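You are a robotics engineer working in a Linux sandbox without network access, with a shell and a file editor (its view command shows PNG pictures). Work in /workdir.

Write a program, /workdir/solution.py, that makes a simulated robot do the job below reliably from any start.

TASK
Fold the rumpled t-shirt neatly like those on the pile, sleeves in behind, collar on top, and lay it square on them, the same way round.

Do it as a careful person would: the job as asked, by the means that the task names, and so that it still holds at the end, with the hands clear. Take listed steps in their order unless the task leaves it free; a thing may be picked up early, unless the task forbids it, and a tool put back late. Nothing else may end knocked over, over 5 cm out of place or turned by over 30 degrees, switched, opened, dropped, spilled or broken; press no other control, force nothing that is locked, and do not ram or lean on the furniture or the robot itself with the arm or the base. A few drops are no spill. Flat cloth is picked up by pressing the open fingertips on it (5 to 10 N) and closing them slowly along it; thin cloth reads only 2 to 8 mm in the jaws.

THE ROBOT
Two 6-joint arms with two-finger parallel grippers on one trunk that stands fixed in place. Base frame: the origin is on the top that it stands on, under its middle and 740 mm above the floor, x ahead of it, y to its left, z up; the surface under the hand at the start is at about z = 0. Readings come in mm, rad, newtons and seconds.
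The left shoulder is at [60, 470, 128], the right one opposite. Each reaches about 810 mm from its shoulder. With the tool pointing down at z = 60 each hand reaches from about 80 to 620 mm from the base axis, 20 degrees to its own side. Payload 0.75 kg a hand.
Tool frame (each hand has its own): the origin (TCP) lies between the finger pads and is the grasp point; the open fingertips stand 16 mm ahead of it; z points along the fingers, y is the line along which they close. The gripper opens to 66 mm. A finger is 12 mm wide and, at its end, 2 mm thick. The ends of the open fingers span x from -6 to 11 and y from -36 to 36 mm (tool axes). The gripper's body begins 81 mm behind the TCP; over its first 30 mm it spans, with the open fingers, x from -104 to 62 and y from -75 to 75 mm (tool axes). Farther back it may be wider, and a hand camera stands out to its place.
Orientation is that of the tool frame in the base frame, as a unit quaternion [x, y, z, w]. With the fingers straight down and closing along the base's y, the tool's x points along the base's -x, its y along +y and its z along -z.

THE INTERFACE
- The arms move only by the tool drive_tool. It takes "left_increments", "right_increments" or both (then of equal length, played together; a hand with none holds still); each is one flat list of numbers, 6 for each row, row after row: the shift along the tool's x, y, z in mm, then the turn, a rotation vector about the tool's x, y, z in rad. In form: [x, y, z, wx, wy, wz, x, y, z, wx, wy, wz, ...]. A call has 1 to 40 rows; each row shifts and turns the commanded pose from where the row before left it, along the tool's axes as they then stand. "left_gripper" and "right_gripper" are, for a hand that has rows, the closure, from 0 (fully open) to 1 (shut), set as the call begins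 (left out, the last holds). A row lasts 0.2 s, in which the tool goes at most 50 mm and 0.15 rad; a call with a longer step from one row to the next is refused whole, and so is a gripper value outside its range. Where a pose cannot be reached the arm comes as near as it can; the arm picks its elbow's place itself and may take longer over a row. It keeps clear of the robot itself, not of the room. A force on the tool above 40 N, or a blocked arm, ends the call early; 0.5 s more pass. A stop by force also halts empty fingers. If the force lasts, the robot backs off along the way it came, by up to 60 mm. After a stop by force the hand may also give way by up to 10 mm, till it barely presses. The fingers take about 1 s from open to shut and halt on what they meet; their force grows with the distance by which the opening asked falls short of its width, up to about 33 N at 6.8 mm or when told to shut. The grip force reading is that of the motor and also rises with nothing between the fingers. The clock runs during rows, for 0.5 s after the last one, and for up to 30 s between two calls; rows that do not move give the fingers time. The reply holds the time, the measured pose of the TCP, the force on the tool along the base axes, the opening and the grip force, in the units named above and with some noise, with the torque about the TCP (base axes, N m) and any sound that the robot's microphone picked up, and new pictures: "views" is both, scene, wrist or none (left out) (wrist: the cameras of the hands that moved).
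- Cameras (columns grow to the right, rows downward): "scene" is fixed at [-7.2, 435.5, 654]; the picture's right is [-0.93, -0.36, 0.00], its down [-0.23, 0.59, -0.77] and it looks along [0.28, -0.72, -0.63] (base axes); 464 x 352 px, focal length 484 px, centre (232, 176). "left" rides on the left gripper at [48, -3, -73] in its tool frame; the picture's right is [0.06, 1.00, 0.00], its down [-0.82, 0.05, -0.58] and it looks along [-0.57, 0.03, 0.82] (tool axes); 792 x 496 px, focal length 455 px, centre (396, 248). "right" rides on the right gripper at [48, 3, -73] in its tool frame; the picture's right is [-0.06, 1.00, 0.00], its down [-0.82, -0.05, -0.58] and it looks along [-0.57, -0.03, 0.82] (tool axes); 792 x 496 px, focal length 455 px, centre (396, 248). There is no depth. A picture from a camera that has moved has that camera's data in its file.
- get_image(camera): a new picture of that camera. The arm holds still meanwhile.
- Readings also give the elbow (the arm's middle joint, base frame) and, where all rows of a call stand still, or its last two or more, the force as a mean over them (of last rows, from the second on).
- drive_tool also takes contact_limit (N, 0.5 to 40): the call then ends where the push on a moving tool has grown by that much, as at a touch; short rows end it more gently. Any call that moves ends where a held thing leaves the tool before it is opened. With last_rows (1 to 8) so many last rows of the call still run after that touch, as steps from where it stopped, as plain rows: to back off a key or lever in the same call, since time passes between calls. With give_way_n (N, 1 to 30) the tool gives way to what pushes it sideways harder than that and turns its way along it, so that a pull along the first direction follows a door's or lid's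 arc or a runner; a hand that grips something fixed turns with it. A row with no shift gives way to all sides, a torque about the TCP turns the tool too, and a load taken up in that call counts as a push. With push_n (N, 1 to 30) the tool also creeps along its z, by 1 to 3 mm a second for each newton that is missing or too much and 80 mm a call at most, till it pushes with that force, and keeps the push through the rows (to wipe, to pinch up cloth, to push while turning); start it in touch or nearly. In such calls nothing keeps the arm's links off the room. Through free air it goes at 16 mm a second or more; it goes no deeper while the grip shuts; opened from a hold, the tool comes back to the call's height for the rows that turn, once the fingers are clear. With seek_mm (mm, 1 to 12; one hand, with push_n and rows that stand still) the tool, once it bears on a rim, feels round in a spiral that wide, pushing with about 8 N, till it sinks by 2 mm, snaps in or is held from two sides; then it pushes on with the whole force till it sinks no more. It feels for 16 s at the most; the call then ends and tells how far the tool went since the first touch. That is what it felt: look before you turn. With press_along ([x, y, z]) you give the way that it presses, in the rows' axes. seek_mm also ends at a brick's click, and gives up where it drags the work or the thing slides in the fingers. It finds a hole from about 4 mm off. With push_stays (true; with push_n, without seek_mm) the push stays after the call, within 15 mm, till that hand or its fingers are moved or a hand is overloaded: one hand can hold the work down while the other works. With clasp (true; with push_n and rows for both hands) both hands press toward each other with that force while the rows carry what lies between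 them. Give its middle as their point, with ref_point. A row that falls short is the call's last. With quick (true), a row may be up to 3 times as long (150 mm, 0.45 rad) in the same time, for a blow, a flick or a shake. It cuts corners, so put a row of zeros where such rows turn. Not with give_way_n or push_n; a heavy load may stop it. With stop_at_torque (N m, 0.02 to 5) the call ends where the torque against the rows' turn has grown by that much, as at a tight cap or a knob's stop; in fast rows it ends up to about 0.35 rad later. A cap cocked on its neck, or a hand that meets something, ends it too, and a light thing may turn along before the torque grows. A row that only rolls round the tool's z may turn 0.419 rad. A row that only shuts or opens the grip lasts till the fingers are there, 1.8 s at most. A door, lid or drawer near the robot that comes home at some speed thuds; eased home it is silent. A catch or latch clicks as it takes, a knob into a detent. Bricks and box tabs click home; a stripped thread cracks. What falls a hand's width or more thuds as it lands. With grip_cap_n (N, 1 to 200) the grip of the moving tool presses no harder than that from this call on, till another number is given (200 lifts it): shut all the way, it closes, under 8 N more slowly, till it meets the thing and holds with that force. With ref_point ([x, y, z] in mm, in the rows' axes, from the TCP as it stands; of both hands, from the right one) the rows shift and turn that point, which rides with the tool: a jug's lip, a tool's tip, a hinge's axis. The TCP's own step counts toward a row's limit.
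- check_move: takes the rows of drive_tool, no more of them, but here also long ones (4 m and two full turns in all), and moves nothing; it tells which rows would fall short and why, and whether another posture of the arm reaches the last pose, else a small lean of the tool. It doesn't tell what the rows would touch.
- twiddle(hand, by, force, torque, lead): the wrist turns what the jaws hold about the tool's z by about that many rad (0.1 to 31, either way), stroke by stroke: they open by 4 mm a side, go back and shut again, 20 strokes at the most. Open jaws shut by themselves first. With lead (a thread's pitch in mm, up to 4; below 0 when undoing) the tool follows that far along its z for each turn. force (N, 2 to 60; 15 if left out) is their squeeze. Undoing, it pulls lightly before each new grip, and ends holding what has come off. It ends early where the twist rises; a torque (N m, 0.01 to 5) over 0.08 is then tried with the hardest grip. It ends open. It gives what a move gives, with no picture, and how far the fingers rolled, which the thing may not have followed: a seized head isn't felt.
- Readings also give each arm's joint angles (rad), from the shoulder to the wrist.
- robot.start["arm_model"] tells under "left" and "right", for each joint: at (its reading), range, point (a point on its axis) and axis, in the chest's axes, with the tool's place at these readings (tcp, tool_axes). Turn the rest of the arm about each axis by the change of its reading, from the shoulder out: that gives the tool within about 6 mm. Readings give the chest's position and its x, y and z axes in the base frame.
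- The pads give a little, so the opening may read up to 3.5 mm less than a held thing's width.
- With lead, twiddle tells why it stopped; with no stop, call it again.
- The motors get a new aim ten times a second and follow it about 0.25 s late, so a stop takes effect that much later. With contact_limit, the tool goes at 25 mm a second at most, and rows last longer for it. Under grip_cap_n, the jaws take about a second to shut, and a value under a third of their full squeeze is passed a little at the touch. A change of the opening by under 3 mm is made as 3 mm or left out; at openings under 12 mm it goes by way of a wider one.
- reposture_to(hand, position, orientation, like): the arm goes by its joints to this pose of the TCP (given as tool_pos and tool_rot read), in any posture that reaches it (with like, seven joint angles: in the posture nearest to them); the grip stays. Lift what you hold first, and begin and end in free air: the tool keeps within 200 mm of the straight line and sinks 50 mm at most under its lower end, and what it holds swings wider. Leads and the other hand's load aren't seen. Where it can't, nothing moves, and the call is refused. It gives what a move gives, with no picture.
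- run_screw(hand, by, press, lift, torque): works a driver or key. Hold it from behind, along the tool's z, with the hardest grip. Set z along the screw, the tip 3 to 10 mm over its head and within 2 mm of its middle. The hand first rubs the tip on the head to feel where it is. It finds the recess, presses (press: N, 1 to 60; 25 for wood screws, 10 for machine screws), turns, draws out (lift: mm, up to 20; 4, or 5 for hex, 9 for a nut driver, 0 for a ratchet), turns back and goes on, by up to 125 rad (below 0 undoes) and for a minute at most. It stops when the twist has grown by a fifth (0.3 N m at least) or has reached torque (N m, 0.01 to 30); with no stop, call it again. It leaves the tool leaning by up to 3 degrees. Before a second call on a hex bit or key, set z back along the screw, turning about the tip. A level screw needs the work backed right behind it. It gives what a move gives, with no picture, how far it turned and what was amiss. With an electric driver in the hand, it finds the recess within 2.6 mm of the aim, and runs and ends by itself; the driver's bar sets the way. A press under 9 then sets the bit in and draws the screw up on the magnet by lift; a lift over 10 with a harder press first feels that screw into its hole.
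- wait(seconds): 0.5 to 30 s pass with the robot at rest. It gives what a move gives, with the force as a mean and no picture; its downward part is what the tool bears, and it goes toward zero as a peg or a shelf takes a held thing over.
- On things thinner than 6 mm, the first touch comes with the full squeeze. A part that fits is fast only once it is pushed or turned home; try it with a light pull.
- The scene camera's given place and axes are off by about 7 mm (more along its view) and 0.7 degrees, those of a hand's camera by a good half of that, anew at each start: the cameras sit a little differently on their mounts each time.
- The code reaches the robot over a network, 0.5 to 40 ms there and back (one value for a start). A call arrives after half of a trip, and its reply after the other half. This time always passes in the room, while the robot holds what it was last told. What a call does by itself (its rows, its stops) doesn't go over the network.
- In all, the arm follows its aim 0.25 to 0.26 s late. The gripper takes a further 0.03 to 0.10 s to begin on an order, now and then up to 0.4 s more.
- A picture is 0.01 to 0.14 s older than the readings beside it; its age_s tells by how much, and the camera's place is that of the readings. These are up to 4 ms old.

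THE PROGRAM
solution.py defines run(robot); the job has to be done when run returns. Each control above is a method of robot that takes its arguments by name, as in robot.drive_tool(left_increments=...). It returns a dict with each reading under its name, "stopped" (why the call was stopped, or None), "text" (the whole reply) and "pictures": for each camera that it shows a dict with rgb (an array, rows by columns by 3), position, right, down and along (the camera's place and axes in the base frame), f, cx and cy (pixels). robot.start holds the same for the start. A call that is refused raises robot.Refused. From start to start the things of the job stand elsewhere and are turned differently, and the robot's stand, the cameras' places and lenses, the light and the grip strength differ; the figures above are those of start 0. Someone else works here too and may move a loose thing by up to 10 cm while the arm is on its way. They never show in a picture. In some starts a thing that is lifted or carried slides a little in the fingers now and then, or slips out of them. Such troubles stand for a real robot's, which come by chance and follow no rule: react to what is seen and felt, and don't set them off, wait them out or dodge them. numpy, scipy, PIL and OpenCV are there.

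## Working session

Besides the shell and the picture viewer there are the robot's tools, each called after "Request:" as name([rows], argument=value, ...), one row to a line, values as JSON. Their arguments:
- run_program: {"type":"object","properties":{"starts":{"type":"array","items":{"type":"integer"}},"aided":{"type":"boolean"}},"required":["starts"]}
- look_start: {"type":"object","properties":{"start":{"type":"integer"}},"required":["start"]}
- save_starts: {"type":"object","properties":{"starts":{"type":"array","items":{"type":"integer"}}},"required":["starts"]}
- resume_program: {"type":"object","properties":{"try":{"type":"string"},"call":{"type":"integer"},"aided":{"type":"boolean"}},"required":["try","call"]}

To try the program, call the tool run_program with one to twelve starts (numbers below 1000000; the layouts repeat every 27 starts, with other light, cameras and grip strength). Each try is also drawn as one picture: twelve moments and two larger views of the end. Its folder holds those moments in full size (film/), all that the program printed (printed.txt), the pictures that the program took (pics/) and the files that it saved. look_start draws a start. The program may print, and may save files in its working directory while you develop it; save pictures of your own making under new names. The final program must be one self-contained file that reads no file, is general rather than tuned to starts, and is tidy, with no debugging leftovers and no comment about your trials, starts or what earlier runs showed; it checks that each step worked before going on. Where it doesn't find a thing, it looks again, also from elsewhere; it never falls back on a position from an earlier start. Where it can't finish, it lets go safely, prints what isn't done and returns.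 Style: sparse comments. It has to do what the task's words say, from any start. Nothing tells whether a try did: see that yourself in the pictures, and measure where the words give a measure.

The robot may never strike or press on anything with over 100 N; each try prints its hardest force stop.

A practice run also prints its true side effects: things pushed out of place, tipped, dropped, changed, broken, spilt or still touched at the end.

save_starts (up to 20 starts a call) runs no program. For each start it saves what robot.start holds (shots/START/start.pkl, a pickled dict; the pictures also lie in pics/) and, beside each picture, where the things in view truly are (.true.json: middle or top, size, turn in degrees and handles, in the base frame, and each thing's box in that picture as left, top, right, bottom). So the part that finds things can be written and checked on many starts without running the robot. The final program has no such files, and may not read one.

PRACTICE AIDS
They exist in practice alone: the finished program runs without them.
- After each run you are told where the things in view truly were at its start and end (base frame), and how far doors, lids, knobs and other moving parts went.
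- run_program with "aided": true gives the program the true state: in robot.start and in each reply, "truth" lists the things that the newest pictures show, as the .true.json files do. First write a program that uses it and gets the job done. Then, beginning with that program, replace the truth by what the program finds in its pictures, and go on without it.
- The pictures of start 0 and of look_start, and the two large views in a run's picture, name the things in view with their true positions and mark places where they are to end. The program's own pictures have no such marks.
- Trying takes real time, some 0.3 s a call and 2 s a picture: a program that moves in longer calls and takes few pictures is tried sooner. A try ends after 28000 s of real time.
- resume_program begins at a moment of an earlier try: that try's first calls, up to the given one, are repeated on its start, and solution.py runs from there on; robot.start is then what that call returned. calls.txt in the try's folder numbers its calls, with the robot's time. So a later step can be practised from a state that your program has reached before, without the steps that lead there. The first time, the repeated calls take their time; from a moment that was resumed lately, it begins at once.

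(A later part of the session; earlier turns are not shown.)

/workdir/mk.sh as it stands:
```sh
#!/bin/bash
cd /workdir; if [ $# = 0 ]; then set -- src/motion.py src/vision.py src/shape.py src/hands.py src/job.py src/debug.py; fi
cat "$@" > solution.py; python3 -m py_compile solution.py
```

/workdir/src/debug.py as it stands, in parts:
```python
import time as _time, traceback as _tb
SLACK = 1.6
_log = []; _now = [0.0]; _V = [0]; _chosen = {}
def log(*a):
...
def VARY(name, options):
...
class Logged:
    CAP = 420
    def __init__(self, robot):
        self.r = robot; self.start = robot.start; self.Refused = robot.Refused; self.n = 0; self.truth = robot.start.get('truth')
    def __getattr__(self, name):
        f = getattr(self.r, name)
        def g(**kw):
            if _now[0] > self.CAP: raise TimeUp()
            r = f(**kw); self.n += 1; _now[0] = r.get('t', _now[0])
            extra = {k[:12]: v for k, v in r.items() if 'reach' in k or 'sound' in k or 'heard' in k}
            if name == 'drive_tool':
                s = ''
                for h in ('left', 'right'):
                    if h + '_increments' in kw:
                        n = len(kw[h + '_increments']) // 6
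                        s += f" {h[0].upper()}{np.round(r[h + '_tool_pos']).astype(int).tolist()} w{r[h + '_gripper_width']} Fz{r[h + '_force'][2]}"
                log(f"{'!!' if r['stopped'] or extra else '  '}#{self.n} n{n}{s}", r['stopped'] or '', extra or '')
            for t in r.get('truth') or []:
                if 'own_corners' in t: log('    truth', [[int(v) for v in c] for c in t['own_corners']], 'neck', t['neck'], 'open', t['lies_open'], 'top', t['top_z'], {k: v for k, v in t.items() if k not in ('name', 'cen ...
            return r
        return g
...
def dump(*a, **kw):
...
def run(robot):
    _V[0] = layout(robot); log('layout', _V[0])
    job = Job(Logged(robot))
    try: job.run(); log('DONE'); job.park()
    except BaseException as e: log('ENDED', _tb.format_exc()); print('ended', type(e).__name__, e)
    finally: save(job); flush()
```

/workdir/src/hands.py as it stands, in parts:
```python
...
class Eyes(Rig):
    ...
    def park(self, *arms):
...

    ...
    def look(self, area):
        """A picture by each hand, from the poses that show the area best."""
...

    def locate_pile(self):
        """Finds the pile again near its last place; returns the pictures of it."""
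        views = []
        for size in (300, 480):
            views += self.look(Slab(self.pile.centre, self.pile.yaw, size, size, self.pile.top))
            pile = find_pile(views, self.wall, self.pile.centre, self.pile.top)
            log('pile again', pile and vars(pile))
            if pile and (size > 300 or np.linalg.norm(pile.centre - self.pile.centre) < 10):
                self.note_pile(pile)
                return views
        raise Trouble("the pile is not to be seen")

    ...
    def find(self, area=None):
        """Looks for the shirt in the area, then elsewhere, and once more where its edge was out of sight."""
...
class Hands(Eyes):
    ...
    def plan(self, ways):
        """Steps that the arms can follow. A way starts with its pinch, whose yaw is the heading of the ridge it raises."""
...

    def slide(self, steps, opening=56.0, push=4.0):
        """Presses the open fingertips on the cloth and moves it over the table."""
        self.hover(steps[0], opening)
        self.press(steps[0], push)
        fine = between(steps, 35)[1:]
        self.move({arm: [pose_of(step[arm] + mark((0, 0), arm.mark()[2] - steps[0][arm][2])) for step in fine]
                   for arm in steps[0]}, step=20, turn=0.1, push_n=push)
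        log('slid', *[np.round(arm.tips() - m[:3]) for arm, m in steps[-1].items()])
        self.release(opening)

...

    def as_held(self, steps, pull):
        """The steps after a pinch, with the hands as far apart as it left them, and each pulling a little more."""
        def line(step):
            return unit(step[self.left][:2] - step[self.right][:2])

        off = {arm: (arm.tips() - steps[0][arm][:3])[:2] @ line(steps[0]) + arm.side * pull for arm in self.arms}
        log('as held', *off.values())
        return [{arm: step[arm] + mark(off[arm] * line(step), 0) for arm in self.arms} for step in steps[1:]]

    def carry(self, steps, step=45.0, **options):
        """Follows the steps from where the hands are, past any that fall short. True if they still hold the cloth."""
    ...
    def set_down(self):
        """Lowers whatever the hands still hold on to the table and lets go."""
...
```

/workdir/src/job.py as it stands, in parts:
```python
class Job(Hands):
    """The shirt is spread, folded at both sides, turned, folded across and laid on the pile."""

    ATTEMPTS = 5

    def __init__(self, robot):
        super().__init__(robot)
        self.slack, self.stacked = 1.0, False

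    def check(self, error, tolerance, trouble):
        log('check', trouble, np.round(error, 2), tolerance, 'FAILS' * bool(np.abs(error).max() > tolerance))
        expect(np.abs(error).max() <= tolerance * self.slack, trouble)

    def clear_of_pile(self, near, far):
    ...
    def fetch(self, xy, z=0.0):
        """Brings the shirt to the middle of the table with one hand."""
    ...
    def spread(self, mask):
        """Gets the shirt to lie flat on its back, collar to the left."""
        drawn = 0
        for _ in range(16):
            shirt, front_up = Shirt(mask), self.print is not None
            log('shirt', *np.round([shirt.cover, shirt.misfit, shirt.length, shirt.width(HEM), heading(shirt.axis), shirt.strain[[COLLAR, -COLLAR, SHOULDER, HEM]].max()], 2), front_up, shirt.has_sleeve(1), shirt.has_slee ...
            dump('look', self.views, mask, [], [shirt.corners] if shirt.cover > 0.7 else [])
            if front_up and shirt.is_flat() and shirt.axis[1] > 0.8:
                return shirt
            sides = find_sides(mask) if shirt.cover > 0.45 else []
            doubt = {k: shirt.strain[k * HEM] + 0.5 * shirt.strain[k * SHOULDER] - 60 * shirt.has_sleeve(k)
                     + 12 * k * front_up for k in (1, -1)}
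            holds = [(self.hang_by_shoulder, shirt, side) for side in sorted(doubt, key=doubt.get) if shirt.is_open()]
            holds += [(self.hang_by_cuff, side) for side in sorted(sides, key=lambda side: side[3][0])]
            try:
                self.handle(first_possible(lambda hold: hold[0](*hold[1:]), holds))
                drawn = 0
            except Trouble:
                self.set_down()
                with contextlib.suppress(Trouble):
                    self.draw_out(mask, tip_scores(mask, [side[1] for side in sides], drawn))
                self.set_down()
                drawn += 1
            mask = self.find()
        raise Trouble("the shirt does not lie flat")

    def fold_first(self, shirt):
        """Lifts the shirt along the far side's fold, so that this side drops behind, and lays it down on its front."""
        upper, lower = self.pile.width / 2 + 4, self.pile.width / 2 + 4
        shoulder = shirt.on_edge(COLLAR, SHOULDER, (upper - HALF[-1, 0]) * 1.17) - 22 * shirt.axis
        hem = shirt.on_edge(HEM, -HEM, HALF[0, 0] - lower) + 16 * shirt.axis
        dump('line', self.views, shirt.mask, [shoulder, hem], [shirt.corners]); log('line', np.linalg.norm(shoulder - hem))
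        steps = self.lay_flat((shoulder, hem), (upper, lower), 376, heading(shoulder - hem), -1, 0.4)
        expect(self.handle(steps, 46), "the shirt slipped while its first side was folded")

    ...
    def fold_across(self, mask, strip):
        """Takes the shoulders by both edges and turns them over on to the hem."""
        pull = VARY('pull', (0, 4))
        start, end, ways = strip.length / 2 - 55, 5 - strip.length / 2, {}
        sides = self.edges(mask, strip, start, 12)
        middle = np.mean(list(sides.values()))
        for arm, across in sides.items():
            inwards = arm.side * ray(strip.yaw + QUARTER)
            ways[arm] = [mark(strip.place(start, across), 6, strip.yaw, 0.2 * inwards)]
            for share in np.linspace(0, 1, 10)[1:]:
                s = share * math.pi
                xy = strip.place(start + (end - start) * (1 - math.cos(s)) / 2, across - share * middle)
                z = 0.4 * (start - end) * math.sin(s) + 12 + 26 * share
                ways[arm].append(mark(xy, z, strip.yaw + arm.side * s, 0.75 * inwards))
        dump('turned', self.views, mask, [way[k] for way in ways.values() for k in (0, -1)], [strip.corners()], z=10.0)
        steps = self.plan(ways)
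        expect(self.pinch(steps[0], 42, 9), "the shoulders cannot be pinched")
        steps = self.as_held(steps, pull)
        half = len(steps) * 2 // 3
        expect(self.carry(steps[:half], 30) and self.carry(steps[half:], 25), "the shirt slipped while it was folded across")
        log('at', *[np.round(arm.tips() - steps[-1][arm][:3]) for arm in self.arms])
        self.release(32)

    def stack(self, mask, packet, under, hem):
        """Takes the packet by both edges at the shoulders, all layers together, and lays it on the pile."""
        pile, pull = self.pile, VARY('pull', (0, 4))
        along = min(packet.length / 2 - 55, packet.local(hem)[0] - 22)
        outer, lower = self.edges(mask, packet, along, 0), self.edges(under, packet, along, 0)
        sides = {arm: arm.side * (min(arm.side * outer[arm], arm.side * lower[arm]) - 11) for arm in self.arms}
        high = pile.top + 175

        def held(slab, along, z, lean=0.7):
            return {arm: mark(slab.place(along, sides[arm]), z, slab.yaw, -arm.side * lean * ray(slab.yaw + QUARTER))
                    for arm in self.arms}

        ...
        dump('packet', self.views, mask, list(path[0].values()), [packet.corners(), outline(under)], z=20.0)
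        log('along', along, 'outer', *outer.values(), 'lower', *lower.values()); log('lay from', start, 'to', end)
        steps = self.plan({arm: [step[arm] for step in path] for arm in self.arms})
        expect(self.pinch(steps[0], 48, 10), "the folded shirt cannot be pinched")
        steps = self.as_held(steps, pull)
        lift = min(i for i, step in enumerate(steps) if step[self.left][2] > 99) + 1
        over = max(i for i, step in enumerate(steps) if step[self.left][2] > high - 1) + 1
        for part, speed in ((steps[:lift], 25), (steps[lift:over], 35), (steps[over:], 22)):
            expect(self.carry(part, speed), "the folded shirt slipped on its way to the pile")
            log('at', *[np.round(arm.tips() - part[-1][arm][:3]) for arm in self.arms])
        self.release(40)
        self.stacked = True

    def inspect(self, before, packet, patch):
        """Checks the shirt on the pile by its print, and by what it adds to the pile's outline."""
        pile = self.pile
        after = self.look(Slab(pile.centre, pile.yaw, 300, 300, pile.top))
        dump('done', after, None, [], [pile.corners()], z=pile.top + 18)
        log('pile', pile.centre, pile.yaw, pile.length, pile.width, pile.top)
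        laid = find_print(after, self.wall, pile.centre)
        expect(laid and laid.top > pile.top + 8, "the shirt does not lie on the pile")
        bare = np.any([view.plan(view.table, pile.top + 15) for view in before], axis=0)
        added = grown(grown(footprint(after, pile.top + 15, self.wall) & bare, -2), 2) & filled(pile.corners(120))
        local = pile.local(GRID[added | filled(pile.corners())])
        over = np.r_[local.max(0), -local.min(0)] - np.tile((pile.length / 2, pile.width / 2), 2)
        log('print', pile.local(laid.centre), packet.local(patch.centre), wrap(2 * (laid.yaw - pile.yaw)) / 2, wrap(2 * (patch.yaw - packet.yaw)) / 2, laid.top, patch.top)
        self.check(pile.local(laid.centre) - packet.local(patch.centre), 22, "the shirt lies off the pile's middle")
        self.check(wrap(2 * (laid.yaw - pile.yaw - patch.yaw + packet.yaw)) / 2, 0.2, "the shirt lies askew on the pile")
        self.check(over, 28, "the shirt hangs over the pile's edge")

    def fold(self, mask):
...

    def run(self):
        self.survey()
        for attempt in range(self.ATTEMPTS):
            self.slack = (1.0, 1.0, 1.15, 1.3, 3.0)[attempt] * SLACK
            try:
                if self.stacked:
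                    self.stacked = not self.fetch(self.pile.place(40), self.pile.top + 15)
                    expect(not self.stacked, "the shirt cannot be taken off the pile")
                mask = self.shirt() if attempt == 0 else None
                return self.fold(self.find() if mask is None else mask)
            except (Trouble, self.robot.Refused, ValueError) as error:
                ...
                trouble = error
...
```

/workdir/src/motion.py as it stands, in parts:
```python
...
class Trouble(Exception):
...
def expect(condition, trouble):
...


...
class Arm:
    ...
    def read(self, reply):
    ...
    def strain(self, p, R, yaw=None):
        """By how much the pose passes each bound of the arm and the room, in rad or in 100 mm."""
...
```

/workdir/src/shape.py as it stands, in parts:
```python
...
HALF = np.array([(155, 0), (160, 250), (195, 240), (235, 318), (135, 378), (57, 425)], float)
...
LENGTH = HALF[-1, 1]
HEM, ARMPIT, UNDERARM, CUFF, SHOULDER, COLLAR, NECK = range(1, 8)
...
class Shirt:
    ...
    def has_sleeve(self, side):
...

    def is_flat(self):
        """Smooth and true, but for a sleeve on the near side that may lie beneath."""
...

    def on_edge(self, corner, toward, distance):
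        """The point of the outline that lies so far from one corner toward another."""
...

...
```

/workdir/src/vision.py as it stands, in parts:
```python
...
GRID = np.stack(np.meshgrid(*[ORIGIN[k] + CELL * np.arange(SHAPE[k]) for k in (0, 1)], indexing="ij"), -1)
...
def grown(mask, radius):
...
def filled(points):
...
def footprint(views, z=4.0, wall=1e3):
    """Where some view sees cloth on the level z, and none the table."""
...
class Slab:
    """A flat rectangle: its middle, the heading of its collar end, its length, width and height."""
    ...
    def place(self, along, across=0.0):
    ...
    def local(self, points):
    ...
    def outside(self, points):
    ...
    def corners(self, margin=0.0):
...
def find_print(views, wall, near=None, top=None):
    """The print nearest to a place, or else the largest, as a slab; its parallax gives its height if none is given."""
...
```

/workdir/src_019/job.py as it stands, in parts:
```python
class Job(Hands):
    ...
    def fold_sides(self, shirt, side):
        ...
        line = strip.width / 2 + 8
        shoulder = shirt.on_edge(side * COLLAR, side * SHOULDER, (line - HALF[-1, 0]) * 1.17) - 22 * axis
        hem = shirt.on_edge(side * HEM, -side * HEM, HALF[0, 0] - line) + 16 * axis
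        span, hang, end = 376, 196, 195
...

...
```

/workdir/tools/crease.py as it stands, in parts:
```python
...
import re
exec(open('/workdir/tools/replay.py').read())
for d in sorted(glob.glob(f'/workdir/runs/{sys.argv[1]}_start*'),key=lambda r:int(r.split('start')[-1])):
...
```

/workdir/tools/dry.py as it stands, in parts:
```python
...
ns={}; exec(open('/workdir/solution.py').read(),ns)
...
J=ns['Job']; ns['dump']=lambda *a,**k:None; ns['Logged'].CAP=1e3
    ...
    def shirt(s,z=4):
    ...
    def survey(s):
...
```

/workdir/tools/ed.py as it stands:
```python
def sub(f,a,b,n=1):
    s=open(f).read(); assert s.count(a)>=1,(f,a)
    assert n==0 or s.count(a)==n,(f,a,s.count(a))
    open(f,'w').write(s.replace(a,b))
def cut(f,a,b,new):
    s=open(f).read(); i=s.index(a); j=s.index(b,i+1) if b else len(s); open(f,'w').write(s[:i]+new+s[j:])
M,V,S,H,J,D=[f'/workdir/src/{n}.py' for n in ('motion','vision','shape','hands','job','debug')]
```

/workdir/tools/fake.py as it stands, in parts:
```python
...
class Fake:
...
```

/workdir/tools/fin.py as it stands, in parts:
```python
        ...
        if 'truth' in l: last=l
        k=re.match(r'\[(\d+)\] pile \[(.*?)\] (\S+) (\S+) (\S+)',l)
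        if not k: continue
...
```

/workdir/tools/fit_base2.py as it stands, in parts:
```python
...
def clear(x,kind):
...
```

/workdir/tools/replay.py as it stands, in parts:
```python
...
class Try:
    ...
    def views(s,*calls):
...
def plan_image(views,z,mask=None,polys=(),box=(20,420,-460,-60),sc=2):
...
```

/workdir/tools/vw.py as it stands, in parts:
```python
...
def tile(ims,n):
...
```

View /workdir/view/a.png

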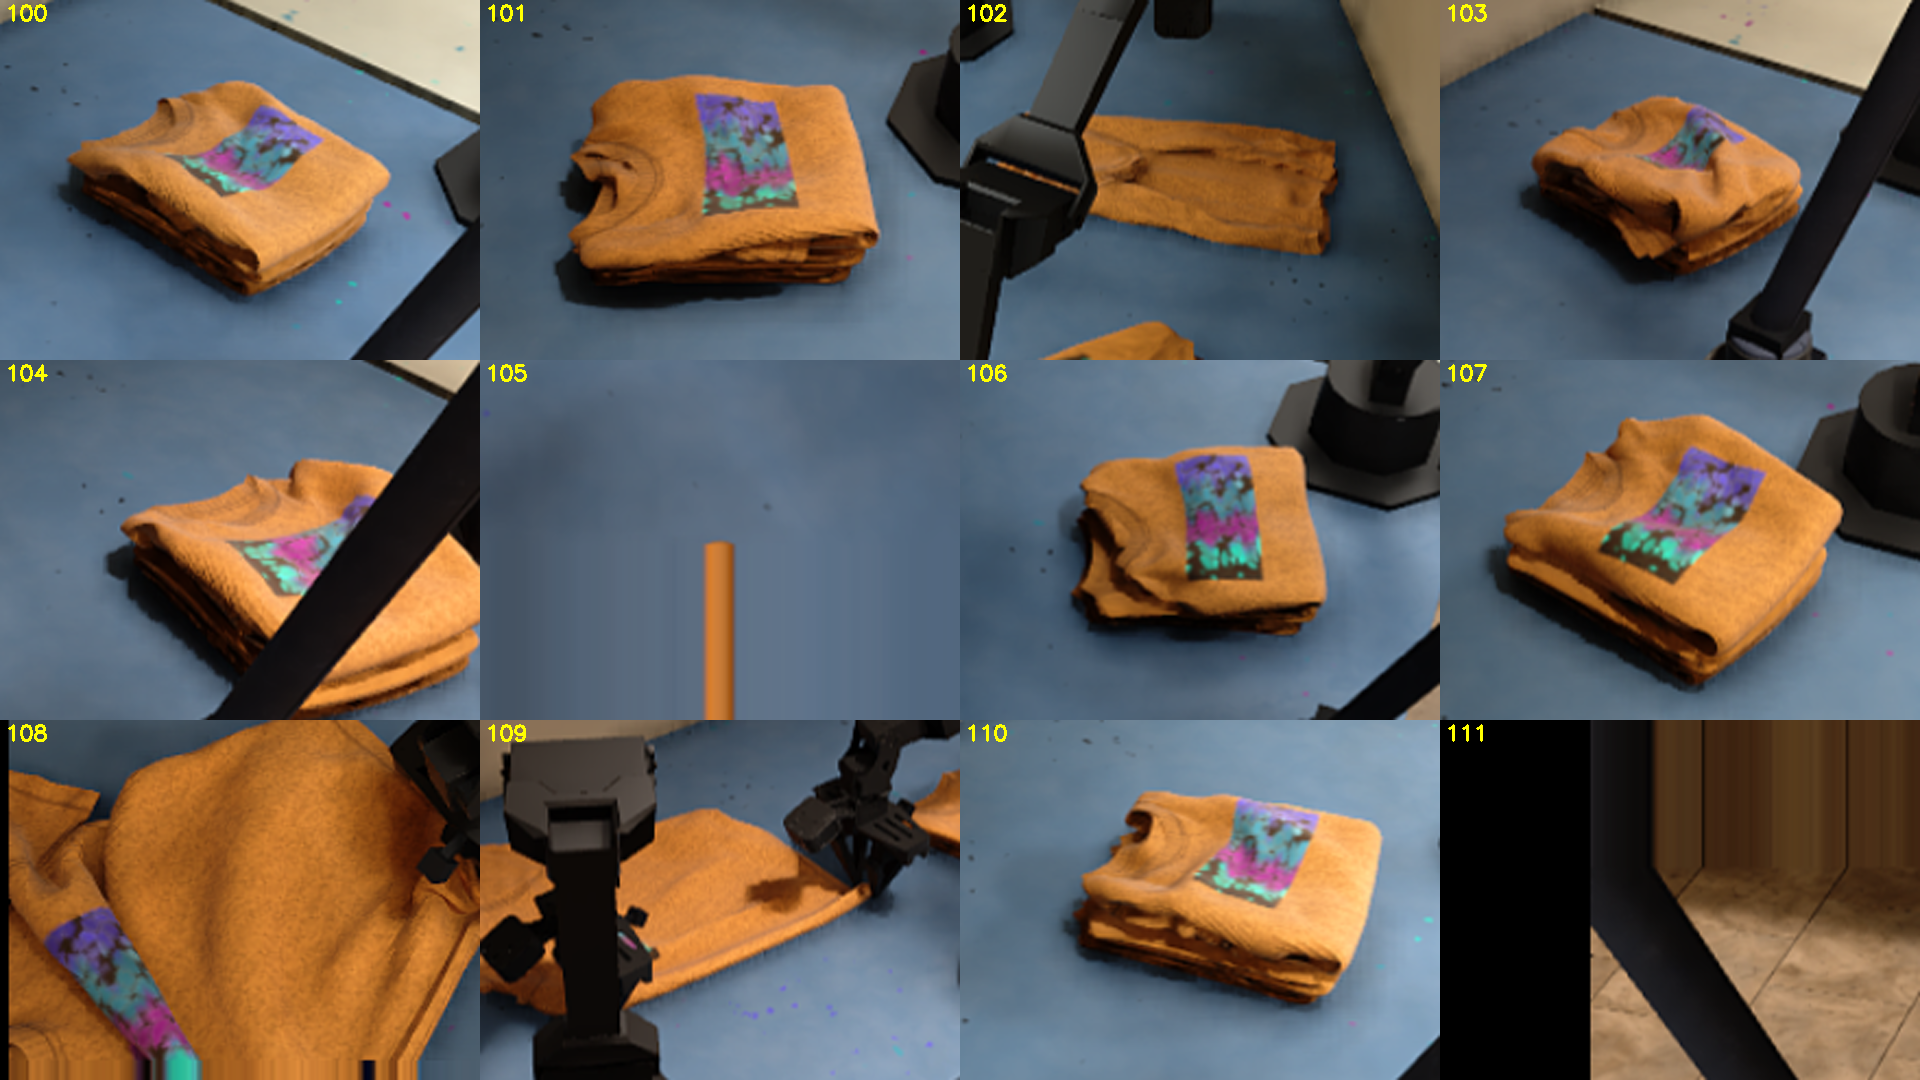

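```bash
cd /workdir; ./mk.sh; cat tools/replay.py; ls runs/034_start100/pics | tail -12; tail -12 runs/034_start100/log.txt | cut -c1-200; ls tools st
```

```text
"""Rebuilds the calibrated views of a try: Try('023_start19').views(call numbers)"""
import sys,os,json,glob,pickle; sys.path.insert(0,'/workdir/tools')
from vw import *
def source(*names): return ''.join(open(f'/workdir/src/{n}.py').read() for n in names)
exec(source('motion','vision','shape','hands','job')); log=lambda *a:None; dump=lambda *a,**k:None; VARY=lambda n,o:o[0]
_s0=pickle.load(open('/workdir/shots/0/start.pkl','rb'))
class Try:
    def __init__(s,name):
        s.dir=f'/workdir/runs/{name}'; s.st=st=pickle.load(open(s.dir+'/state.pkl','rb'))
        class R: start=dict(_s0,**st['start'])
        s.job=j=Job(R); j.wall=st['wall']; j.left_end, j.right_end = st.get('ends', (640, -520)); j.note_pile(Slab(**st['pile'])); s.mount={}
        for a in j.arms:
            p=_s0['pictures'][a.name]; P,Q=a.reading
            s.mount[a.name]=(Q.T@(np.array(p['position'])-P),Q.T@np.column_stack([p['right'],p['down'],p['along']]))
            a.error,f=st['arms'][a.name]; a.fingers=np.unpackbits(f)[:496*792].reshape(496,792)>0
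        s.calls=sorted({int(os.path.basename(f)[:3]) for f in glob.glob(s.dir+'/pics/*_left.png')+glob.glob(s.dir+'/pics/*_right.png')})
    def views(s,*calls):
        out=[]
        for c in calls:
            for a in s.job.arms:
                f=f'{s.dir}/pics/{c:03d}_{a.name}.png'
                if not os.path.exists(f): continue
                p=load(f); t,M=s.mount[a.name]; Q=Rot.from_matrix(np.column_stack([p['right'],p['down'],p['along']])@M.T).as_matrix()
                a.reading=(p['position']-Q@t,Q); out.append(View(p,a))
        return out
def plan_image(views,z,mask=None,polys=(),box=(20,420,-460,-60),sc=2):
    acc=np.zeros(SHAPE+(3,),np.float32); w=np.zeros(SHAPE,np.float32)
    for v in views:
        k=v.plan(~v.arm.fingers,z)*(0.02+0.98*v.plan(v.cloth|v.table|v.print,z)); acc+=v.plan(v.rgb,z)*k[...,None]; w+=k
    im=np.ascontiguousarray((acc/(w[...,None]+1e-9))[...,::-1].astype(np.uint8)); c=lambda p: tuple(int(round(x)) for x in ((np.asarray(p)[:2]-ORIGIN)/CELL)[::-1])
    if mask is not None: im[grown(mask,1)&~mask]=(0,255,0)
    for k,poly in enumerate(polys): cv2.polylines(im,[np.array([c(p) for p in poly])],True,[(255,255,255),(255,0,0),(0,0,255),(0,255,255)][k%4],1)
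    x0,x1,y0,y1=box; im=im[::-1,::-1][int((648-x1)/2):int((648-x0)/2),int((658-y1)/2):int((658-y0)/2)]
    return cv2.resize(im,None,fx=sc,fy=sc,interpolation=cv2.INTER_CUBIC)
149_left.json
149_left.png
149_right.json
149_right.png
150_left.json
150_left.png
150_right.json
150_right.png
165_left.json
165_left.png
165_right.json
165_right.png
[285]     truth [[319, -182, 49], [311, -230, 55], [238, -255, 51], [255, -158, 57]] neck [358.0, -211.0, 43.0] open 0.29 top 91.0 {'corners': [[353.0, -118.0, 52.0], [148.0, -127.0, 54.0], [143.0, -3
[286]     truth [[319, -182, 49], [311, -230, 55], [238, -255, 51], [255, -158, 57]] neck [358.0, -211.0, 43.0] open 0.29 top 91.0 {'corners': [[353.0, -118.0, 52.0], [148.0, -127.0, 54.0], [143.0, -3
[290]   #133 n21 L[209, -5, 483] w65.8 Fz-8.1 R[160, -168, 498] w65.9 Fz-14.5  
[290]     truth [[319, -182, 49], [311, -230, 55], [238, -255, 51], [255, -158, 57]] neck [358.0, -211.0, 43.0] open 0.29 top 91.0 {'corners': [[353.0, -118.0, 52.0], [148.0, -127.0, 54.0], [143.0, -3
[290] pile [ 249.03872579 -218.60743432] 0.03 218.0 178.0 37.0
[290] print [-15.03786399  -9.9733812 ] [-20.19328927 -10.12567059] -0.01 -0.02 73.0 37.0
[290] check the shirt lies off the pile's middle [5.16 0.15] 22 
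[290] check the shirt lies askew on the pile 0.01 0.2 
[290] check the shirt hangs over the pile's edge [ 7.9  14.27  2.73 12.35] 28 
[290] DONE
[293]   #134 n7 L[405, 431, 397] w65.8 Fz7.3 R[396, -434, 395] w65.9 Fz8.6  
[293]     truth [[319, -182, 49], [311, -230, 55], [238, -255, 51], [255, -158, 57]] neck [358.0, -211.0, 43.0] open 0.29 top 91.0 {'corners': [[353.0, -118.0, 52.0], [148.0, -127.0, 54.0], [143.0, -3
st:
hem.py
turn.py

tools:
cal0.py
cal1.py
cal2.py
cal3.py
crease.py
dry.py
ed.py
endview.py
fake.py
fin.py
fit_base.py
fit_base2.py
fit_hand.py
fit_self.py
flat.py
heap.py
lg.sh
mkres.py
pp.py
replay.py
resid.py
scan_strip.py
sheet.py
sheet2.py
shorts.py
show.py
t_cal.py
t_pile.py
t_print.py
t_shape.py
t_sides.py
tl2.py
tloc.py
top.py
vw.py
```

```bash
cd /workdir; cat > /tmp/t1.py <<'E'
exec(open('/workdir/tools/replay.py').read())
import re
tiles=[]
for d in sorted(glob.glob('/workdir/runs/034_start*')+glob.glob('/workdir/runs/028_start*')):
    L=open(d+'/log.txt').read()
    if not re.search(r'\] pile \[',L): continue
    name=os.path.basename(d); T=Try(name); j=T.job; pile=j.pile
    k=re.findall(r'\] pile \[(.*?)\] (\S+) (\S+) (\S+) (\S+)',L)[-1]
    pile=Slab(np.array(k[0].split(),float),*map(float,k[1:]))
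    if 'DONE' not in L: print(name,'not done'); continue
    after=T.views(T.calls[-1]); before=T.views(T.calls[-3])
    bare=np.any([v.plan(v.table,pile.top+15) for v in before],axis=0)
    added=grown(grown(footprint(after,pile.top+15,j.wall)&bare,-2),2)&filled(pile.corners(120))
    m=added|filled(pile.corners()); loc=pile.local(GRID[m]); half=np.array([pile.length,pile.width])/2
    s=''
    for ax,sg in ((0,1),(1,1),(0,-1),(1,-1)):
        prof=np.array([(sg*loc[np.abs(loc[:,1-ax]-c)<5,ax]).max()-half[ax] for c in np.linspace(-1,1,21)*(half[1-ax]-4)])
        s+=' | %2d %2d'%(prof.max(),np.median(prof))
    print(name,s,' cams',[np.round(pile.local(v.place[:2])).astype(int).tolist() for v in after])
    c=pile.centre
    t=np.hstack([plan_image([v],pile.top+15,None,[pile.corners()],(max(c[0]-170,-38),max(c[0]-170,-38)+340,c[1]-150,c[1]+150),1.3) for v in after])
    t=cv2.resize(t,(390,221)); cv2.putText(t,name,(3,14),0,0.5,(0,255,255),1); tiles.append(t)
while len(tiles)%5: tiles.append(tiles[0]*0)
cv2.imwrite('/workdir/view/a.png',np.vstack([np.hstack(tiles[i:i+5]) for i in range(0,len(tiles),5)]))
E
python3 /tmp/t1.py
```

```text
028_start24  | 10  4 |  9  1 |  1  0 | 34 28  cams [[80, 273], [-6, -51]]
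028_start25  |  1  0 |  1  0 |  1  0 |  0  0  cams [[209, 476], [100, 198]]
028_start81  |  0  0 |  1  1 |  0  0 |  1  1  cams [[26, 470], [42, 290]]
028_start82  | 17 11 | 35 22 |  0  0 | 17 12  cams [[88, 121], [-61, -19]]
028_start83  |  7  0 |  1  0 |  1  1 | 14 10  cams [[27, 149], [-110, 25]]
028_start86  | 12  1 | 20 10 |  1  0 | 15  9  cams [[-37, 253], [-117, 67]]
028_start89  | 12  1 | 21  1 | 10  6 | 28 25  cams [[-238, 218], [-59, 46]]
028_start91  | 14  3 | 12  0 |  5  0 | 14 11  cams [[26, 318], [-116, 13]]
028_start96  |  1  1 |  1  1 |  1  0 |  0  0  cams [[288, 345], [141, 106]]
034_start100  |  7  0 | 14 10 |  2  0 | 12  8  cams [[-50, 248], [-100, 53]]
034_start101  | 14  3 | 27 19 |  0  0 |  4  1  cams [[60, 291], [-72, 102]]
034_start103  |  9  1 | 28 15 | 18  9 |  6  1  cams [[-74, 220], [-89, 37]]
034_start104  | 10  3 | 16  7 |  1  0 | 27 20  cams [[21, 286], [0, -44]]
034_start105  | 10  2 | 14 10 |  1  0 | 12  7  cams [[63, 354], [-1, -45]]
034_start106  |  2  1 | 11  1 |  1  1 | 11  5  cams [[116, 240], [-63, -18]]
034_start107  |  4  0 |  1  0 |  0  0 | 29 19  cams [[-113, 274], [-40, 47]]
034_start110  |  5  1 |  1  0 |  0  0 | 14  8  cams [[36, 118], [-109, 10]]
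034_start111  |  8  1 | 16  8 |  5  0 | 14 10  cams [[-106, 247], [-77, -72]]
```

View /workdir/view/a.png

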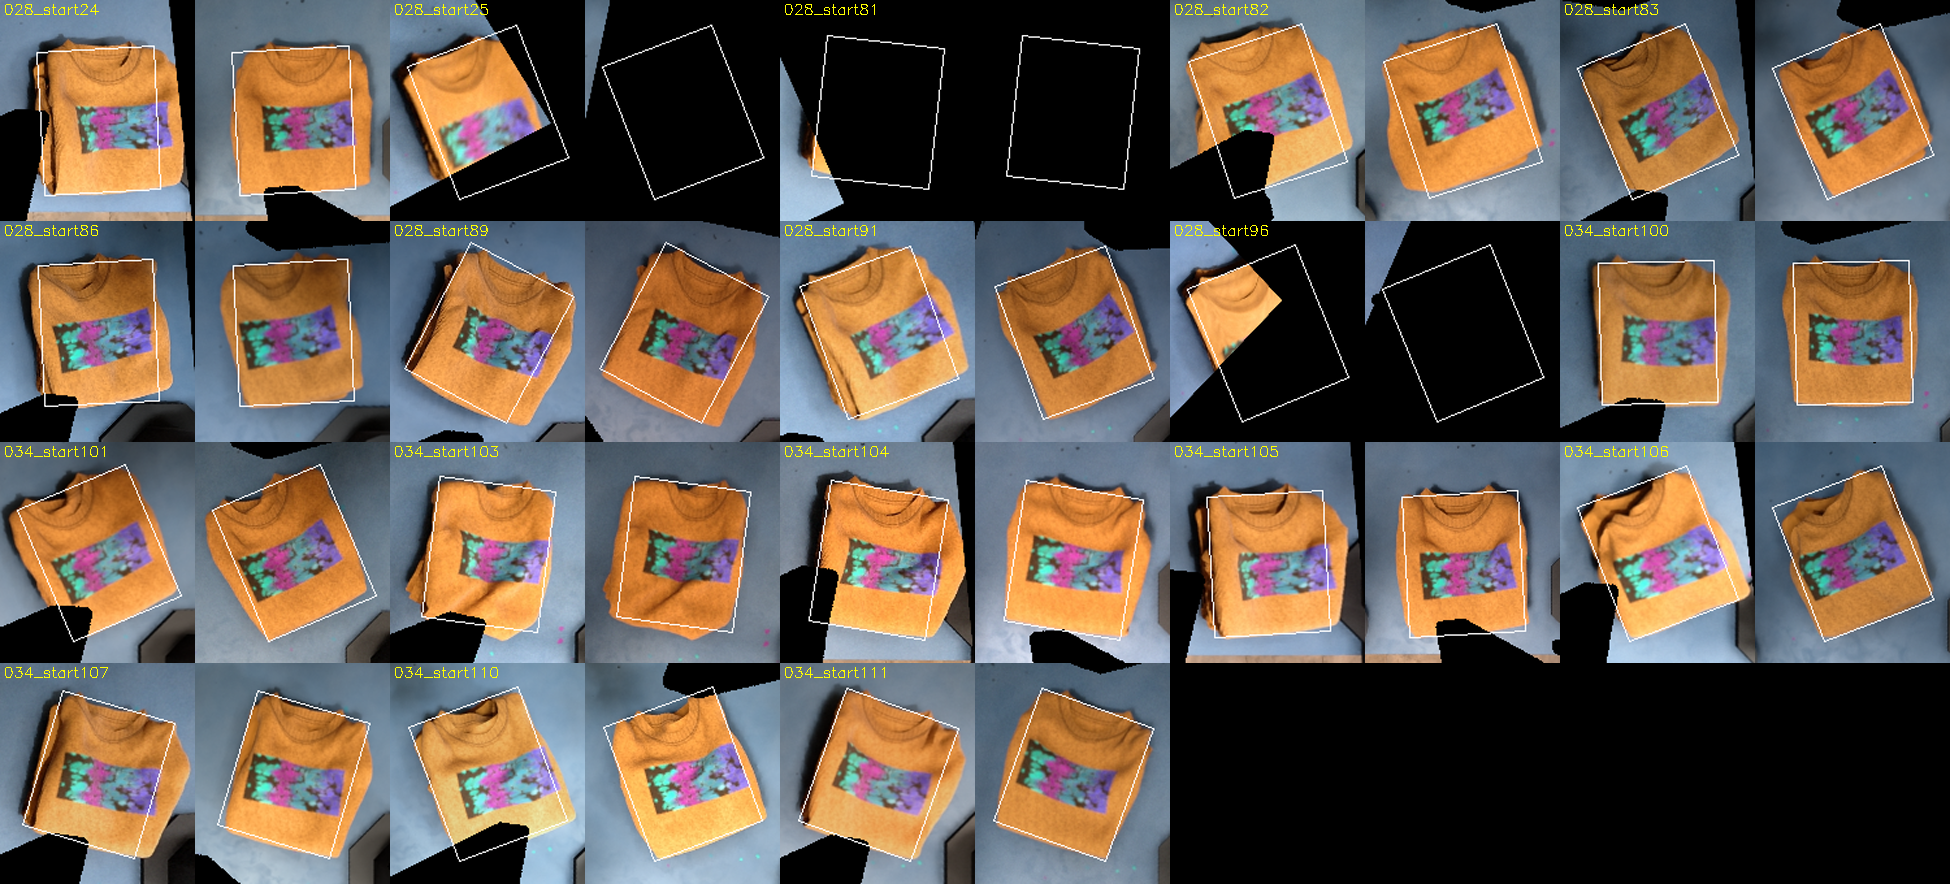

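```bash
cd /workdir; cp -r src src_035; cat > /tmp/e.py <<'E'
exec(open('/workdir/tools/ed.py').read())
cut(S,"    def is_flat(self):","    def on_edge",'''    def is_flat(self, ease=0):
        """Smooth and true, but for a sleeve on the near side that may lie beneath. Each step of ease allows more."""
        true = self.strain[[COLLAR, -COLLAR, SHOULDER, HEM]].max() < (22 if self.has_sleeve(-1) else 35) + 2 * ease
        full = min(self.cover, self.length / LENGTH) > 0.987 - 0.008 * ease
        return true and full and self.has_sleeve(1) and self.misfit < 3.2 + 0.3 * ease

''')
sub(J,"        drawn = 0\n        for _ in range(16):","        drawn = nearly = 0\n        for _ in range(16):")
sub(J,"""            if front_up and shirt.is_flat() and shirt.axis[1] > 0.8:
                return shirt
""","""            if front_up and shirt.axis[1] > 0.8 and shirt.is_flat(5):
                if shirt.is_flat(nearly):
                    return shirt
                nearly += 1
""")
sub(J,"        pull = VARY('pull', (0, 4))\n","")
sub(J,"        pile, pull = self.pile, VARY('pull', (0, 4))\n","        pile = self.pile\n")
sub(J,"self.as_held(steps, pull)","self.as_held(steps)",2)
sub(H,"def as_held(self, steps, pull):","def as_held(self, steps, pull=3.0):")
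sub(H,"opening=56.0, push=4.0","opening=56.0, push=5.0")
sub(J,"        upper, lower = self.pile.width / 2 + 4, self.pile.width / 2 + 4\n","        line = self.pile.width / 2 + 4\n")
sub(J,"(upper - HALF[-1, 0])","(line - HALF[-1, 0])"); sub(J,"HALF[0, 0] - lower)","HALF[0, 0] - line)"); sub(J,"(shoulder, hem), (upper, lower), 376","(shoulder, hem), (line, line), 376")
sub(J,"""        over = np.r_[local.max(0), -local.min(0)] - np.tile((pile.length / 2, pile.width / 2), 2)
""","""        ahead, left, behind, right = np.r_[local.max(0), -local.min(0)] - np.tile((pile.length, pile.width), 2) / 2
""")
sub(J,"""        self.check(over, 28, "the shirt hangs over the pile's edge")
""","""        self.check([ahead, left, right], 28, "the shirt hangs over the pile's edge")
        self.check(left + right, 45, "the shirt is wider than the pile")
        self.check(behind, 15, "something sticks out at the shirt's fold")
""")
cut(J,"    def run(self):",None,'''    def attempt(self):
        self.set_down()
        mask = None
        if self.pile is None:
            self.survey()
            mask = self.shirt()
        if self.stacked:
            self.stacked = not self.fetch(self.pile.place(40), self.pile.top + 15)
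            expect(not self.stacked, "the shirt cannot be taken off the pile")
        self.fold(self.find() if mask is None else mask)

    def run(self):
        """Tries till all checks pass, each time a little less strictly. Returns what is still amiss, if anything."""
        for self.slack in (1.0, 1.0, 1.1, 1.2, 1.4, 3.0):
            try:
                return self.attempt()
            except (Trouble, self.robot.Refused, ValueError) as error:
                log('TROUBLE', repr(error), _tb.format_exc() if not isinstance(error, Trouble) else '')
                trouble = str(error)
        return trouble
''')
sub(J,"    ATTEMPTS = 5\n\n","")
sub(D,"SLACK = 1.6\n","")
sub(D,"CAP = 420","CAP = 560")
sub(D,"    try: job.run(); log('DONE'); job.park()\n","""    try:
        log('DONE', job.run())
        if _V[0] % 3 == 0 and _now[0] < 420:
            log('FETCH TEST', job.fetch(job.pile.place(40), job.pile.top + 15)); job.locate_pile(); dump('fetched', job.views, job.find())
        job.park()
""")
E
python3 /tmp/e.py; ./mk.sh; cat tools/dry.py; cat tools/fake.py
```

```text
"""dry.py [layouts]: kinematic run on canned masks for the piles of the given layouts"""
import sys,os,json,glob,time,pickle; sys.path.insert(0,'/workdir/tools'); os.chdir('/tmp')
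import numpy as np, cv2
from fake import Fake
ns={}; exec(open('/workdir/solution.py').read(),ns)
Slab=ns['Slab']; poly=lambda p: ns['filled'](np.array(p,float)); M=lambda n: cv2.imread(f'/workdir/runs/011_start7/{n}.png',0)>0
flat=[(340+x,y) for x,y in ns['PATTERNS'][0]]
J=ns['Job']; ns['dump']=lambda *a,**k:None; ns['Logged'].CAP=1e3
verbose='-v' in sys.argv
ns['log']=lambda *a: print(*[round(float(x),2) if isinstance(x,float) else x for x in a]) if verbose or a[0] in('ENDED','TROUBLE') else last.append(a)
st=pickle.load(open('/workdir/runs/022_start7/state.pkl','rb'))
for V in [int(v) for v in sys.argv[1:] if v!='-v'] or range(23):
    last=[]; wall=(600,586,644)[V%3]
    t=json.load(open(sorted(glob.glob(f'/workdir/shots/{V}/pics/*scene.true.json'))[0])); t=t['things']
    p=max([x for x in t if 'folded' in x['name']],key=lambda x:x['centre'][2]); yaw=np.radians([v for k,v in p.items() if 'turn' in k or 'yaw' in k][0]+90)
    rough=[(x+(10 if y>300 else 0)*(1 if V%2 else -1),y-(30 if y>300 else 0)) for x,y in flat]; one=[(wall-290+x,y) for x,y in ns['PATTERNS'][1]]
    laid=poly([(460,535),(420,330),(330,60),(290,100),(300,300)]); x0=wall-300
    masks=[M('m00_heap'),laid,M('m02_diag'),poly(rough),poly(one),poly([(x0+max(x,-88),y) for x,y in ns['PATTERNS'][0]]),poly([(x0+np.clip(x,-90,90),y) for x,y in ns['PATTERNS'][0]]),'strip','packet']
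    def shirt(s,z=4):
        m=masks.pop(0); s.print=1 if len(masks) in (4,5) else None
        if isinstance(m,str):
            q=s.strip_place(); q.width=176; m=poly(q.corners() if m=='strip' else Slab(q.place(-140),q.yaw,228,195).corners())
        s.mask=m; s.unseen=m&False; s.print=1 if len(masks) in (0,4,5) else None; return m
    def survey(s):
        s.wall=s.left.wall=s.right.wall=wall; s.left_end,s.right_end=(548 if V%3==0 else 650),-530; s.note_pile(Slab(p['centre'][:2],yaw,219,181,37))
        for arm in s.arms:
            arm.view=ns['View'](f.start['pictures'][arm.name],arm); arm.fingers=np.unpackbits(st['arms'][arm.name][1]).reshape(496,792)>0
            arm.blind=ns['grown'](np.pad(arm.fingers[1:-1,1:-1],1,constant_values=True),12)
    J.survey=survey; J.shirt=shirt; J.pile_moved=lambda s:False; J.ATTEMPTS=1; J.inspect=lambda *a:None; J.locate_pile=lambda s:s.look(Slab(s.pile.centre,s.pile.yaw,300,300,40)); ns['find_print']=lambda v,w,c:Slab(c,0,70,140,40)
    ns['_chosen'].clear(); f=Fake(ns,V); t0=time.time(); ns['run'](f)
    print(V,np.round(p['centre'][:2]),round(yaw,2),'bad',f.bad,'t',round(f.t),'gap',round(f.mingap),'cpu',round(time.time()-t0,1),[(round(a[1]),round(a[3])) for a in last if a[0]=='lay from'],[a[-1] for a in last if a[0]=='lay flat'])
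"""Kinematic stand-in for the robot: checks row limits and joint ranges; pictures are canned."""
import pickle,sys,numpy as np
from scipy.spatial.transform import Rotation as Rot
class Fake:
    class Refused(Exception): pass
    def __init__(s,ns,start=7):
        s.start=pickle.load(open(f'/workdir/shots/{start}/start.pkl','rb')); s.ns=ns
        s.arms={h:ns['Arm'](h,s.start) for h in('left','right')}; s.t=0; s.w={'left':66,'right':66}; s.bad=0; s.mingap=999
    def reposture_to(s,**kw):
        return s.drive_tool(**{kw['hand']+'_increments':[0]*6})
    def drive_tool(s,**kw):
        k=3 if kw.get('quick') else 1; r=dict(s.start); r['pictures']={}
        rows={h:np.array(kw.get(h+'_increments',[])).reshape(-1,6) for h in s.arms}; n=max(len(x) for x in rows.values()); assert 0<n<=40
        for i in range(n):
            for h,a in s.arms.items():
                if not len(rows[h]): continue
                row=rows[h][i]; assert np.linalg.norm(row[:3])<=50*k and np.linalg.norm(row[3:])<=.15*k,(h,row)
                q0=a.joints(a.p,a.R); a.p=a.p+a.R@row[:3]; a.R=a.R@Rot.from_rotvec(row[3:]).as_matrix(); q=a.joints(a.p,a.R); st=a.strain(a.p,a.R)
                if st.max()>.09 or np.abs(q-q0).max()>.65 or a.p[2]<5:
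                    s.bad+=1; print('BAD',round(s.t),h,a.p.round(),q.round(2),(q-q0).round(2),np.argmax(st),st.max().round(2))
            g=s.ns['gap']({a:(a.p,a.R) for a in s.arms.values()}); s.mingap=min(s.mingap,g)
            if g<3: s.bad+=1; print('GAP',round(s.t),round(g))
        for h,a in s.arms.items():
            if h+'_gripper' in kw: s.w[h]=max(5,66*(1-kw[h+'_gripper']))
            r[h+'_tool_pos']=(a.p-5*a.R[:,2]*('push_n' in kw)).tolist(); r[h+'_tool_rot']=Rot.from_matrix(a.R).as_quat().tolist(); r[h+'_gripper_width']=s.w[h]
            r['pictures'][h]=dict(s.start['pictures'][h])
        s.t+=n*.2+.5; r['t']=round(s.t,1); r['stopped']=None
        return r
```

```bash
cd /workdir; cat > /tmp/e.py <<'E'
exec(open('/workdir/tools/ed.py').read())
sub(J,"""            expect(self.carry(part, speed), "the folded shirt slipped on its way to the pile")
""","""            if not self.carry(part, speed):
                self.set_down()
                patch = find_print(self.look_at_pile(), self.wall, pile.centre)
                self.stacked = not patch or pile.outside(patch.centre) > 0 or patch.top > pile.top + 8
                raise Trouble("the folded shirt slipped on its way to the pile")
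""")
sub(J,"after = self.look(Slab(pile.centre, pile.yaw, 300, 300, pile.top))","after = self.look_at_pile()")
sub(J,"self.fetch(self.pile.place(40), self.pile.top + 15)","self.fetch(self.pile.centre, self.pile.top + 15)")
sub(D,"job.fetch(job.pile.place(40), job.pile.top + 15)","job.fetch(job.pile.centre, job.pile.top + 15)")
sub(H,"    def locate_pile(self):","""    def look_at_pile(self, size=300):
        return self.look(Slab(self.pile.centre, self.pile.yaw, size, size, self.pile.top))

    def locate_pile(self):""")
sub(H,"views += self.look(Slab(self.pile.centre, self.pile.yaw, size, size, self.pile.top))","views += self.look_at_pile(size)")
sub('/workdir/tools/dry.py',"ns['_chosen'].clear(); f=Fake(ns,V); t0=time.time(); ns['run'](f)","ns['_chosen'].clear(); f=Fake(ns,V); t0=time.time(); j=J(f); print('   run', j.run(), 'fetch', j.fetch(j.pile.centre,52)); j.park()")
E
python3 /tmp/e.py; ./mk.sh; nproc; time (for k in 0 1 2 3; do python3 tools/dry.py $(seq $k 4 22) > /tmp/dry$k.txt 2>&1 & done; wait); cat /tmp/dry?.txt | cut -c1-200 | head -90
```

```text
2
Traceback (most recent call last):
  File "<string>", line 1202, in spread
  File "<string>", line 746, in first_possible
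Trouble: there is no way to take the shirt

During handling of the above exception, another exception occurred:

Traceback (most recent call last):
  File "/workdir/tools/dry.py", line 30, in <module>
    ns['_chosen'].clear(); f=Fake(ns,V); t0=time.time(); j=J(f); print('   run', j.run(), 'fetch', j.fetch(j.pile.centre,52)); j.park()
                                                                                 ~~~~~^^
  File "<string>", line 1402, in run
  File "<string>", line 1396, in attempt
  File "<string>", line 1369, in fold
  File "<string>", line 1207, in spread
  File "<string>", line 1128, in draw_out
  File "<string>", line 784, in travel
  File "<string>", line 276, in move
  File "<string>", line 1472, in _play
AttributeError: 'Fake' object has no attribute 'n'. Did you mean: 'ns'?
Traceback (most recent call last):
  File "<string>", line 1202, in spread
  File "<string>", line 746, in first_possible
Trouble: there is no way to take the shirt

During handling of the above exception, another exception occurred:

Traceback (most recent call last):
  File "/workdir/tools/dry.py", line 30, in <module>
    ns['_chosen'].clear(); f=Fake(ns,V); t0=time.time(); j=J(f); print('   run', j.run(), 'fetch', j.fetch(j.pile.centre,52)); j.park()
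                                                                                 ~~~~~^^
  File "<string>", line 1402, in run
  File "<string>", line 1396, in attempt
  File "<string>", line 1369, in fold
  File "<string>", line 1207, in spread
  File "<string>", line 1128, in draw_out
  File "<string>", line 784, in travel
  File "<string>", line 276, in move
  File "<string>", line 1472, in _play
AttributeError: 'Fake' object has no attribute 'n'. Did you mean: 'ns'?
Traceback (most recent call last):
  File "<string>", line 1202, in spread
  File "<string>", line 746, in first_possible
Trouble: there is no way to take the shirt

During handling of the above exception, another exception occurred:

Traceback (most recent call last):
  File "/workdir/tools/dry.py", line 30, in <module>
    ns['_chosen'].clear(); f=Fake(ns,V); t0=time.time(); j=J(f); print('   run', j.run(), 'fetch', j.fetch(j.pile.centre,52)); j.park()
                                                                                 ~~~~~^^
  File "<string>", line 1402, in run
  File "<string>", line 1396, in attempt
  File "<string>", line 1369, in fold
  File "<string>", line 1207, in spread
  File "<string>", line 1128, in draw_out
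  File "<string>", line 784, in travel
  File "<string>", line 276, in move
  File "<string>", line 1472, in _play
AttributeError: 'Fake' object has no attribute 'n'. Did you mean: 'ns'?
Traceback (most recent call last):
  File "<string>", line 1202, in spread
  File "<string>", line 746, in first_possible
Trouble: there is no way to take the shirt

During handling of the above exception, another exception occurred:

Traceback (most recent call last):
  File "/workdir/tools/dry.py", line 30, in <module>
    ns['_chosen'].clear(); f=Fake(ns,V); t0=time.time(); j=J(f); print('   run', j.run(), 'fetch', j.fetch(j.pile.centre,52)); j.park()
                                                                                 ~~~~~^^
  File "<string>", line 1402, in run
  File "<string>", line 1396, in attempt
  File "<string>", line 1369, in fold
  File "<string>", line 1207, in spread
  File "<string>", line 1128, in draw_out
  File "<string>", line 784, in travel
  File "<string>", line 276, in move
  File "<string>", line 1472, in _play
AttributeError: 'Fake' object has no attribute 'n'. Did you mean: 'ns'?
real	0m1.651s
user	0m3.045s
sys	0m0.214s
```

```bash
cd /workdir; sed -i 's/s.t=0; s.w=/s.t=0; s.n=0; s.w=/' tools/fake.py; time (for k in 0 1; do python3 tools/dry.py $(seq $k 2 22) > /tmp/dry$k.txt 2>&1 & done; wait); cat /tmp/dry[01].txt | cut -c1-200 | head -70
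```

```text
   run None fetch True
0 [ 175. -274.] -0.12 bad 0 t 205 gap 10 cpu 6.3 [(-92, 46)] [255, 272, 272]
   run None fetch True
2 [ 249. -203.] 0.4 bad 0 t 208 gap 10 cpu 6.3 [(-91, 47)] [272, 272, 272]
BAD 0 right [288. -38. 274.] [ 1.08  0.63  0.46 -0.    2.06  1.08] [0. 0. 0. 0. 0. 0.] 0 0.11
   run None fetch True
4 [ 215. -231.] 0.37 bad 1 t 203 gap 27 cpu 6.7 [(-92, 46)] [235, 272, 272]
   run None fetch True
6 [ 234. -166.] 0.51 bad 0 t 209 gap 10 cpu 6.2 [(-92, 46)] [255, 272, 272]
   run None fetch True
8 [ 308. -294.] -0.51 bad 0 t 207 gap 10 cpu 6.6 [(-91, 47)] [272, 272, 272]
   run None fetch True
10 [ 270. -272.] 0.33 bad 0 t 206 gap 27 cpu 6.4 [(-92, 46)] [235, 272, 272]
   run None fetch True
12 [ 210. -279.] -0.19 bad 0 t 205 gap 10 cpu 6.3 [(-92, 46)] [255, 272, 272]
   run None fetch True
14 [ 186. -212.] -0.44 bad 0 t 209 gap 10 cpu 6.3 [(-91, 47)] [272, 272, 272]
   run None fetch True
16 [ 177. -183.] 0.26 bad 0 t 206 gap 27 cpu 6.5 [(-92, 46)] [235, 272, 272]
BAD 0 right [290.  -9. 228.] [1.11 0.7  0.5  0.   1.96 1.11] [0. 0. 0. 0. 0. 0.] 0 0.09
   run None fetch True
18 [ 246. -284.] -0.31 bad 1 t 206 gap 10 cpu 6.5 [(-92, 46)] [255, 272, 272]
   run None fetch True
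20 [ 254. -276.] 0.38 bad 0 t 209 gap 10 cpu 6.4 [(-91, 47)] [272, 272, 272]
   run None fetch True
22 [ 234. -202.] -0.12 bad 0 t 204 gap 27 cpu 6.4 [(-92, 46)] [235, 272, 272]
   run None fetch True
1 [ 188. -196.] 0.26 bad 0 t 207 gap 27 cpu 6.4 [(-92, 46)] [235, 272, 272]
   run None fetch True
3 [ 217. -230.] -0.37 bad 0 t 205 gap 10 cpu 6.5 [(-92, 46)] [255, 272, 272]
   run None fetch True
5 [ 281. -337.] 0.03 bad 0 t 212 gap 10 cpu 6.8 [(-91, 47)] [272, 272, 272]
   run None fetch True
7 [ 122. -178.] 0.12 bad 0 t 205 gap 27 cpu 6.3 [(-92, 46)] [235, 272, 272]
   run None fetch True
9 [ 144. -256.] -0.05 bad 0 t 207 gap 10 cpu 6.4 [(-92, 46)] [255, 272, 272]
   run None fetch True
11 [ 295. -307.] 0.16 bad 0 t 212 gap 10 cpu 6.5 [(-91, 47)] [272, 272, 272]
   run None fetch True
13 [ 227. -234.] -0.42 bad 0 t 207 gap 27 cpu 6.4 [(-92, 46)] [235, 272, 272]
   run None fetch True
15 [ 213. -181.] 0.37 bad 0 t 208 gap 10 cpu 6.3 [(-92, 46)] [255, 272, 272]
   run None fetch True
17 [ 201. -214.] 0.26 bad 0 t 209 gap 10 cpu 6.5 [(-91, 47)] [272, 272, 272]
   run None fetch True
19 [ 256. -220.] 0.02 bad 0 t 204 gap 27 cpu 6.4 [(-92, 46)] [235, 272, 272]
   run None fetch True
21 [ 236. -271.] 0.28 bad 0 t 209 gap 10 cpu 6.5 [(-92, 46)] [255, 272, 272]
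real	1m17.583s
user	2m27.513s
sys	0m0.623s
```

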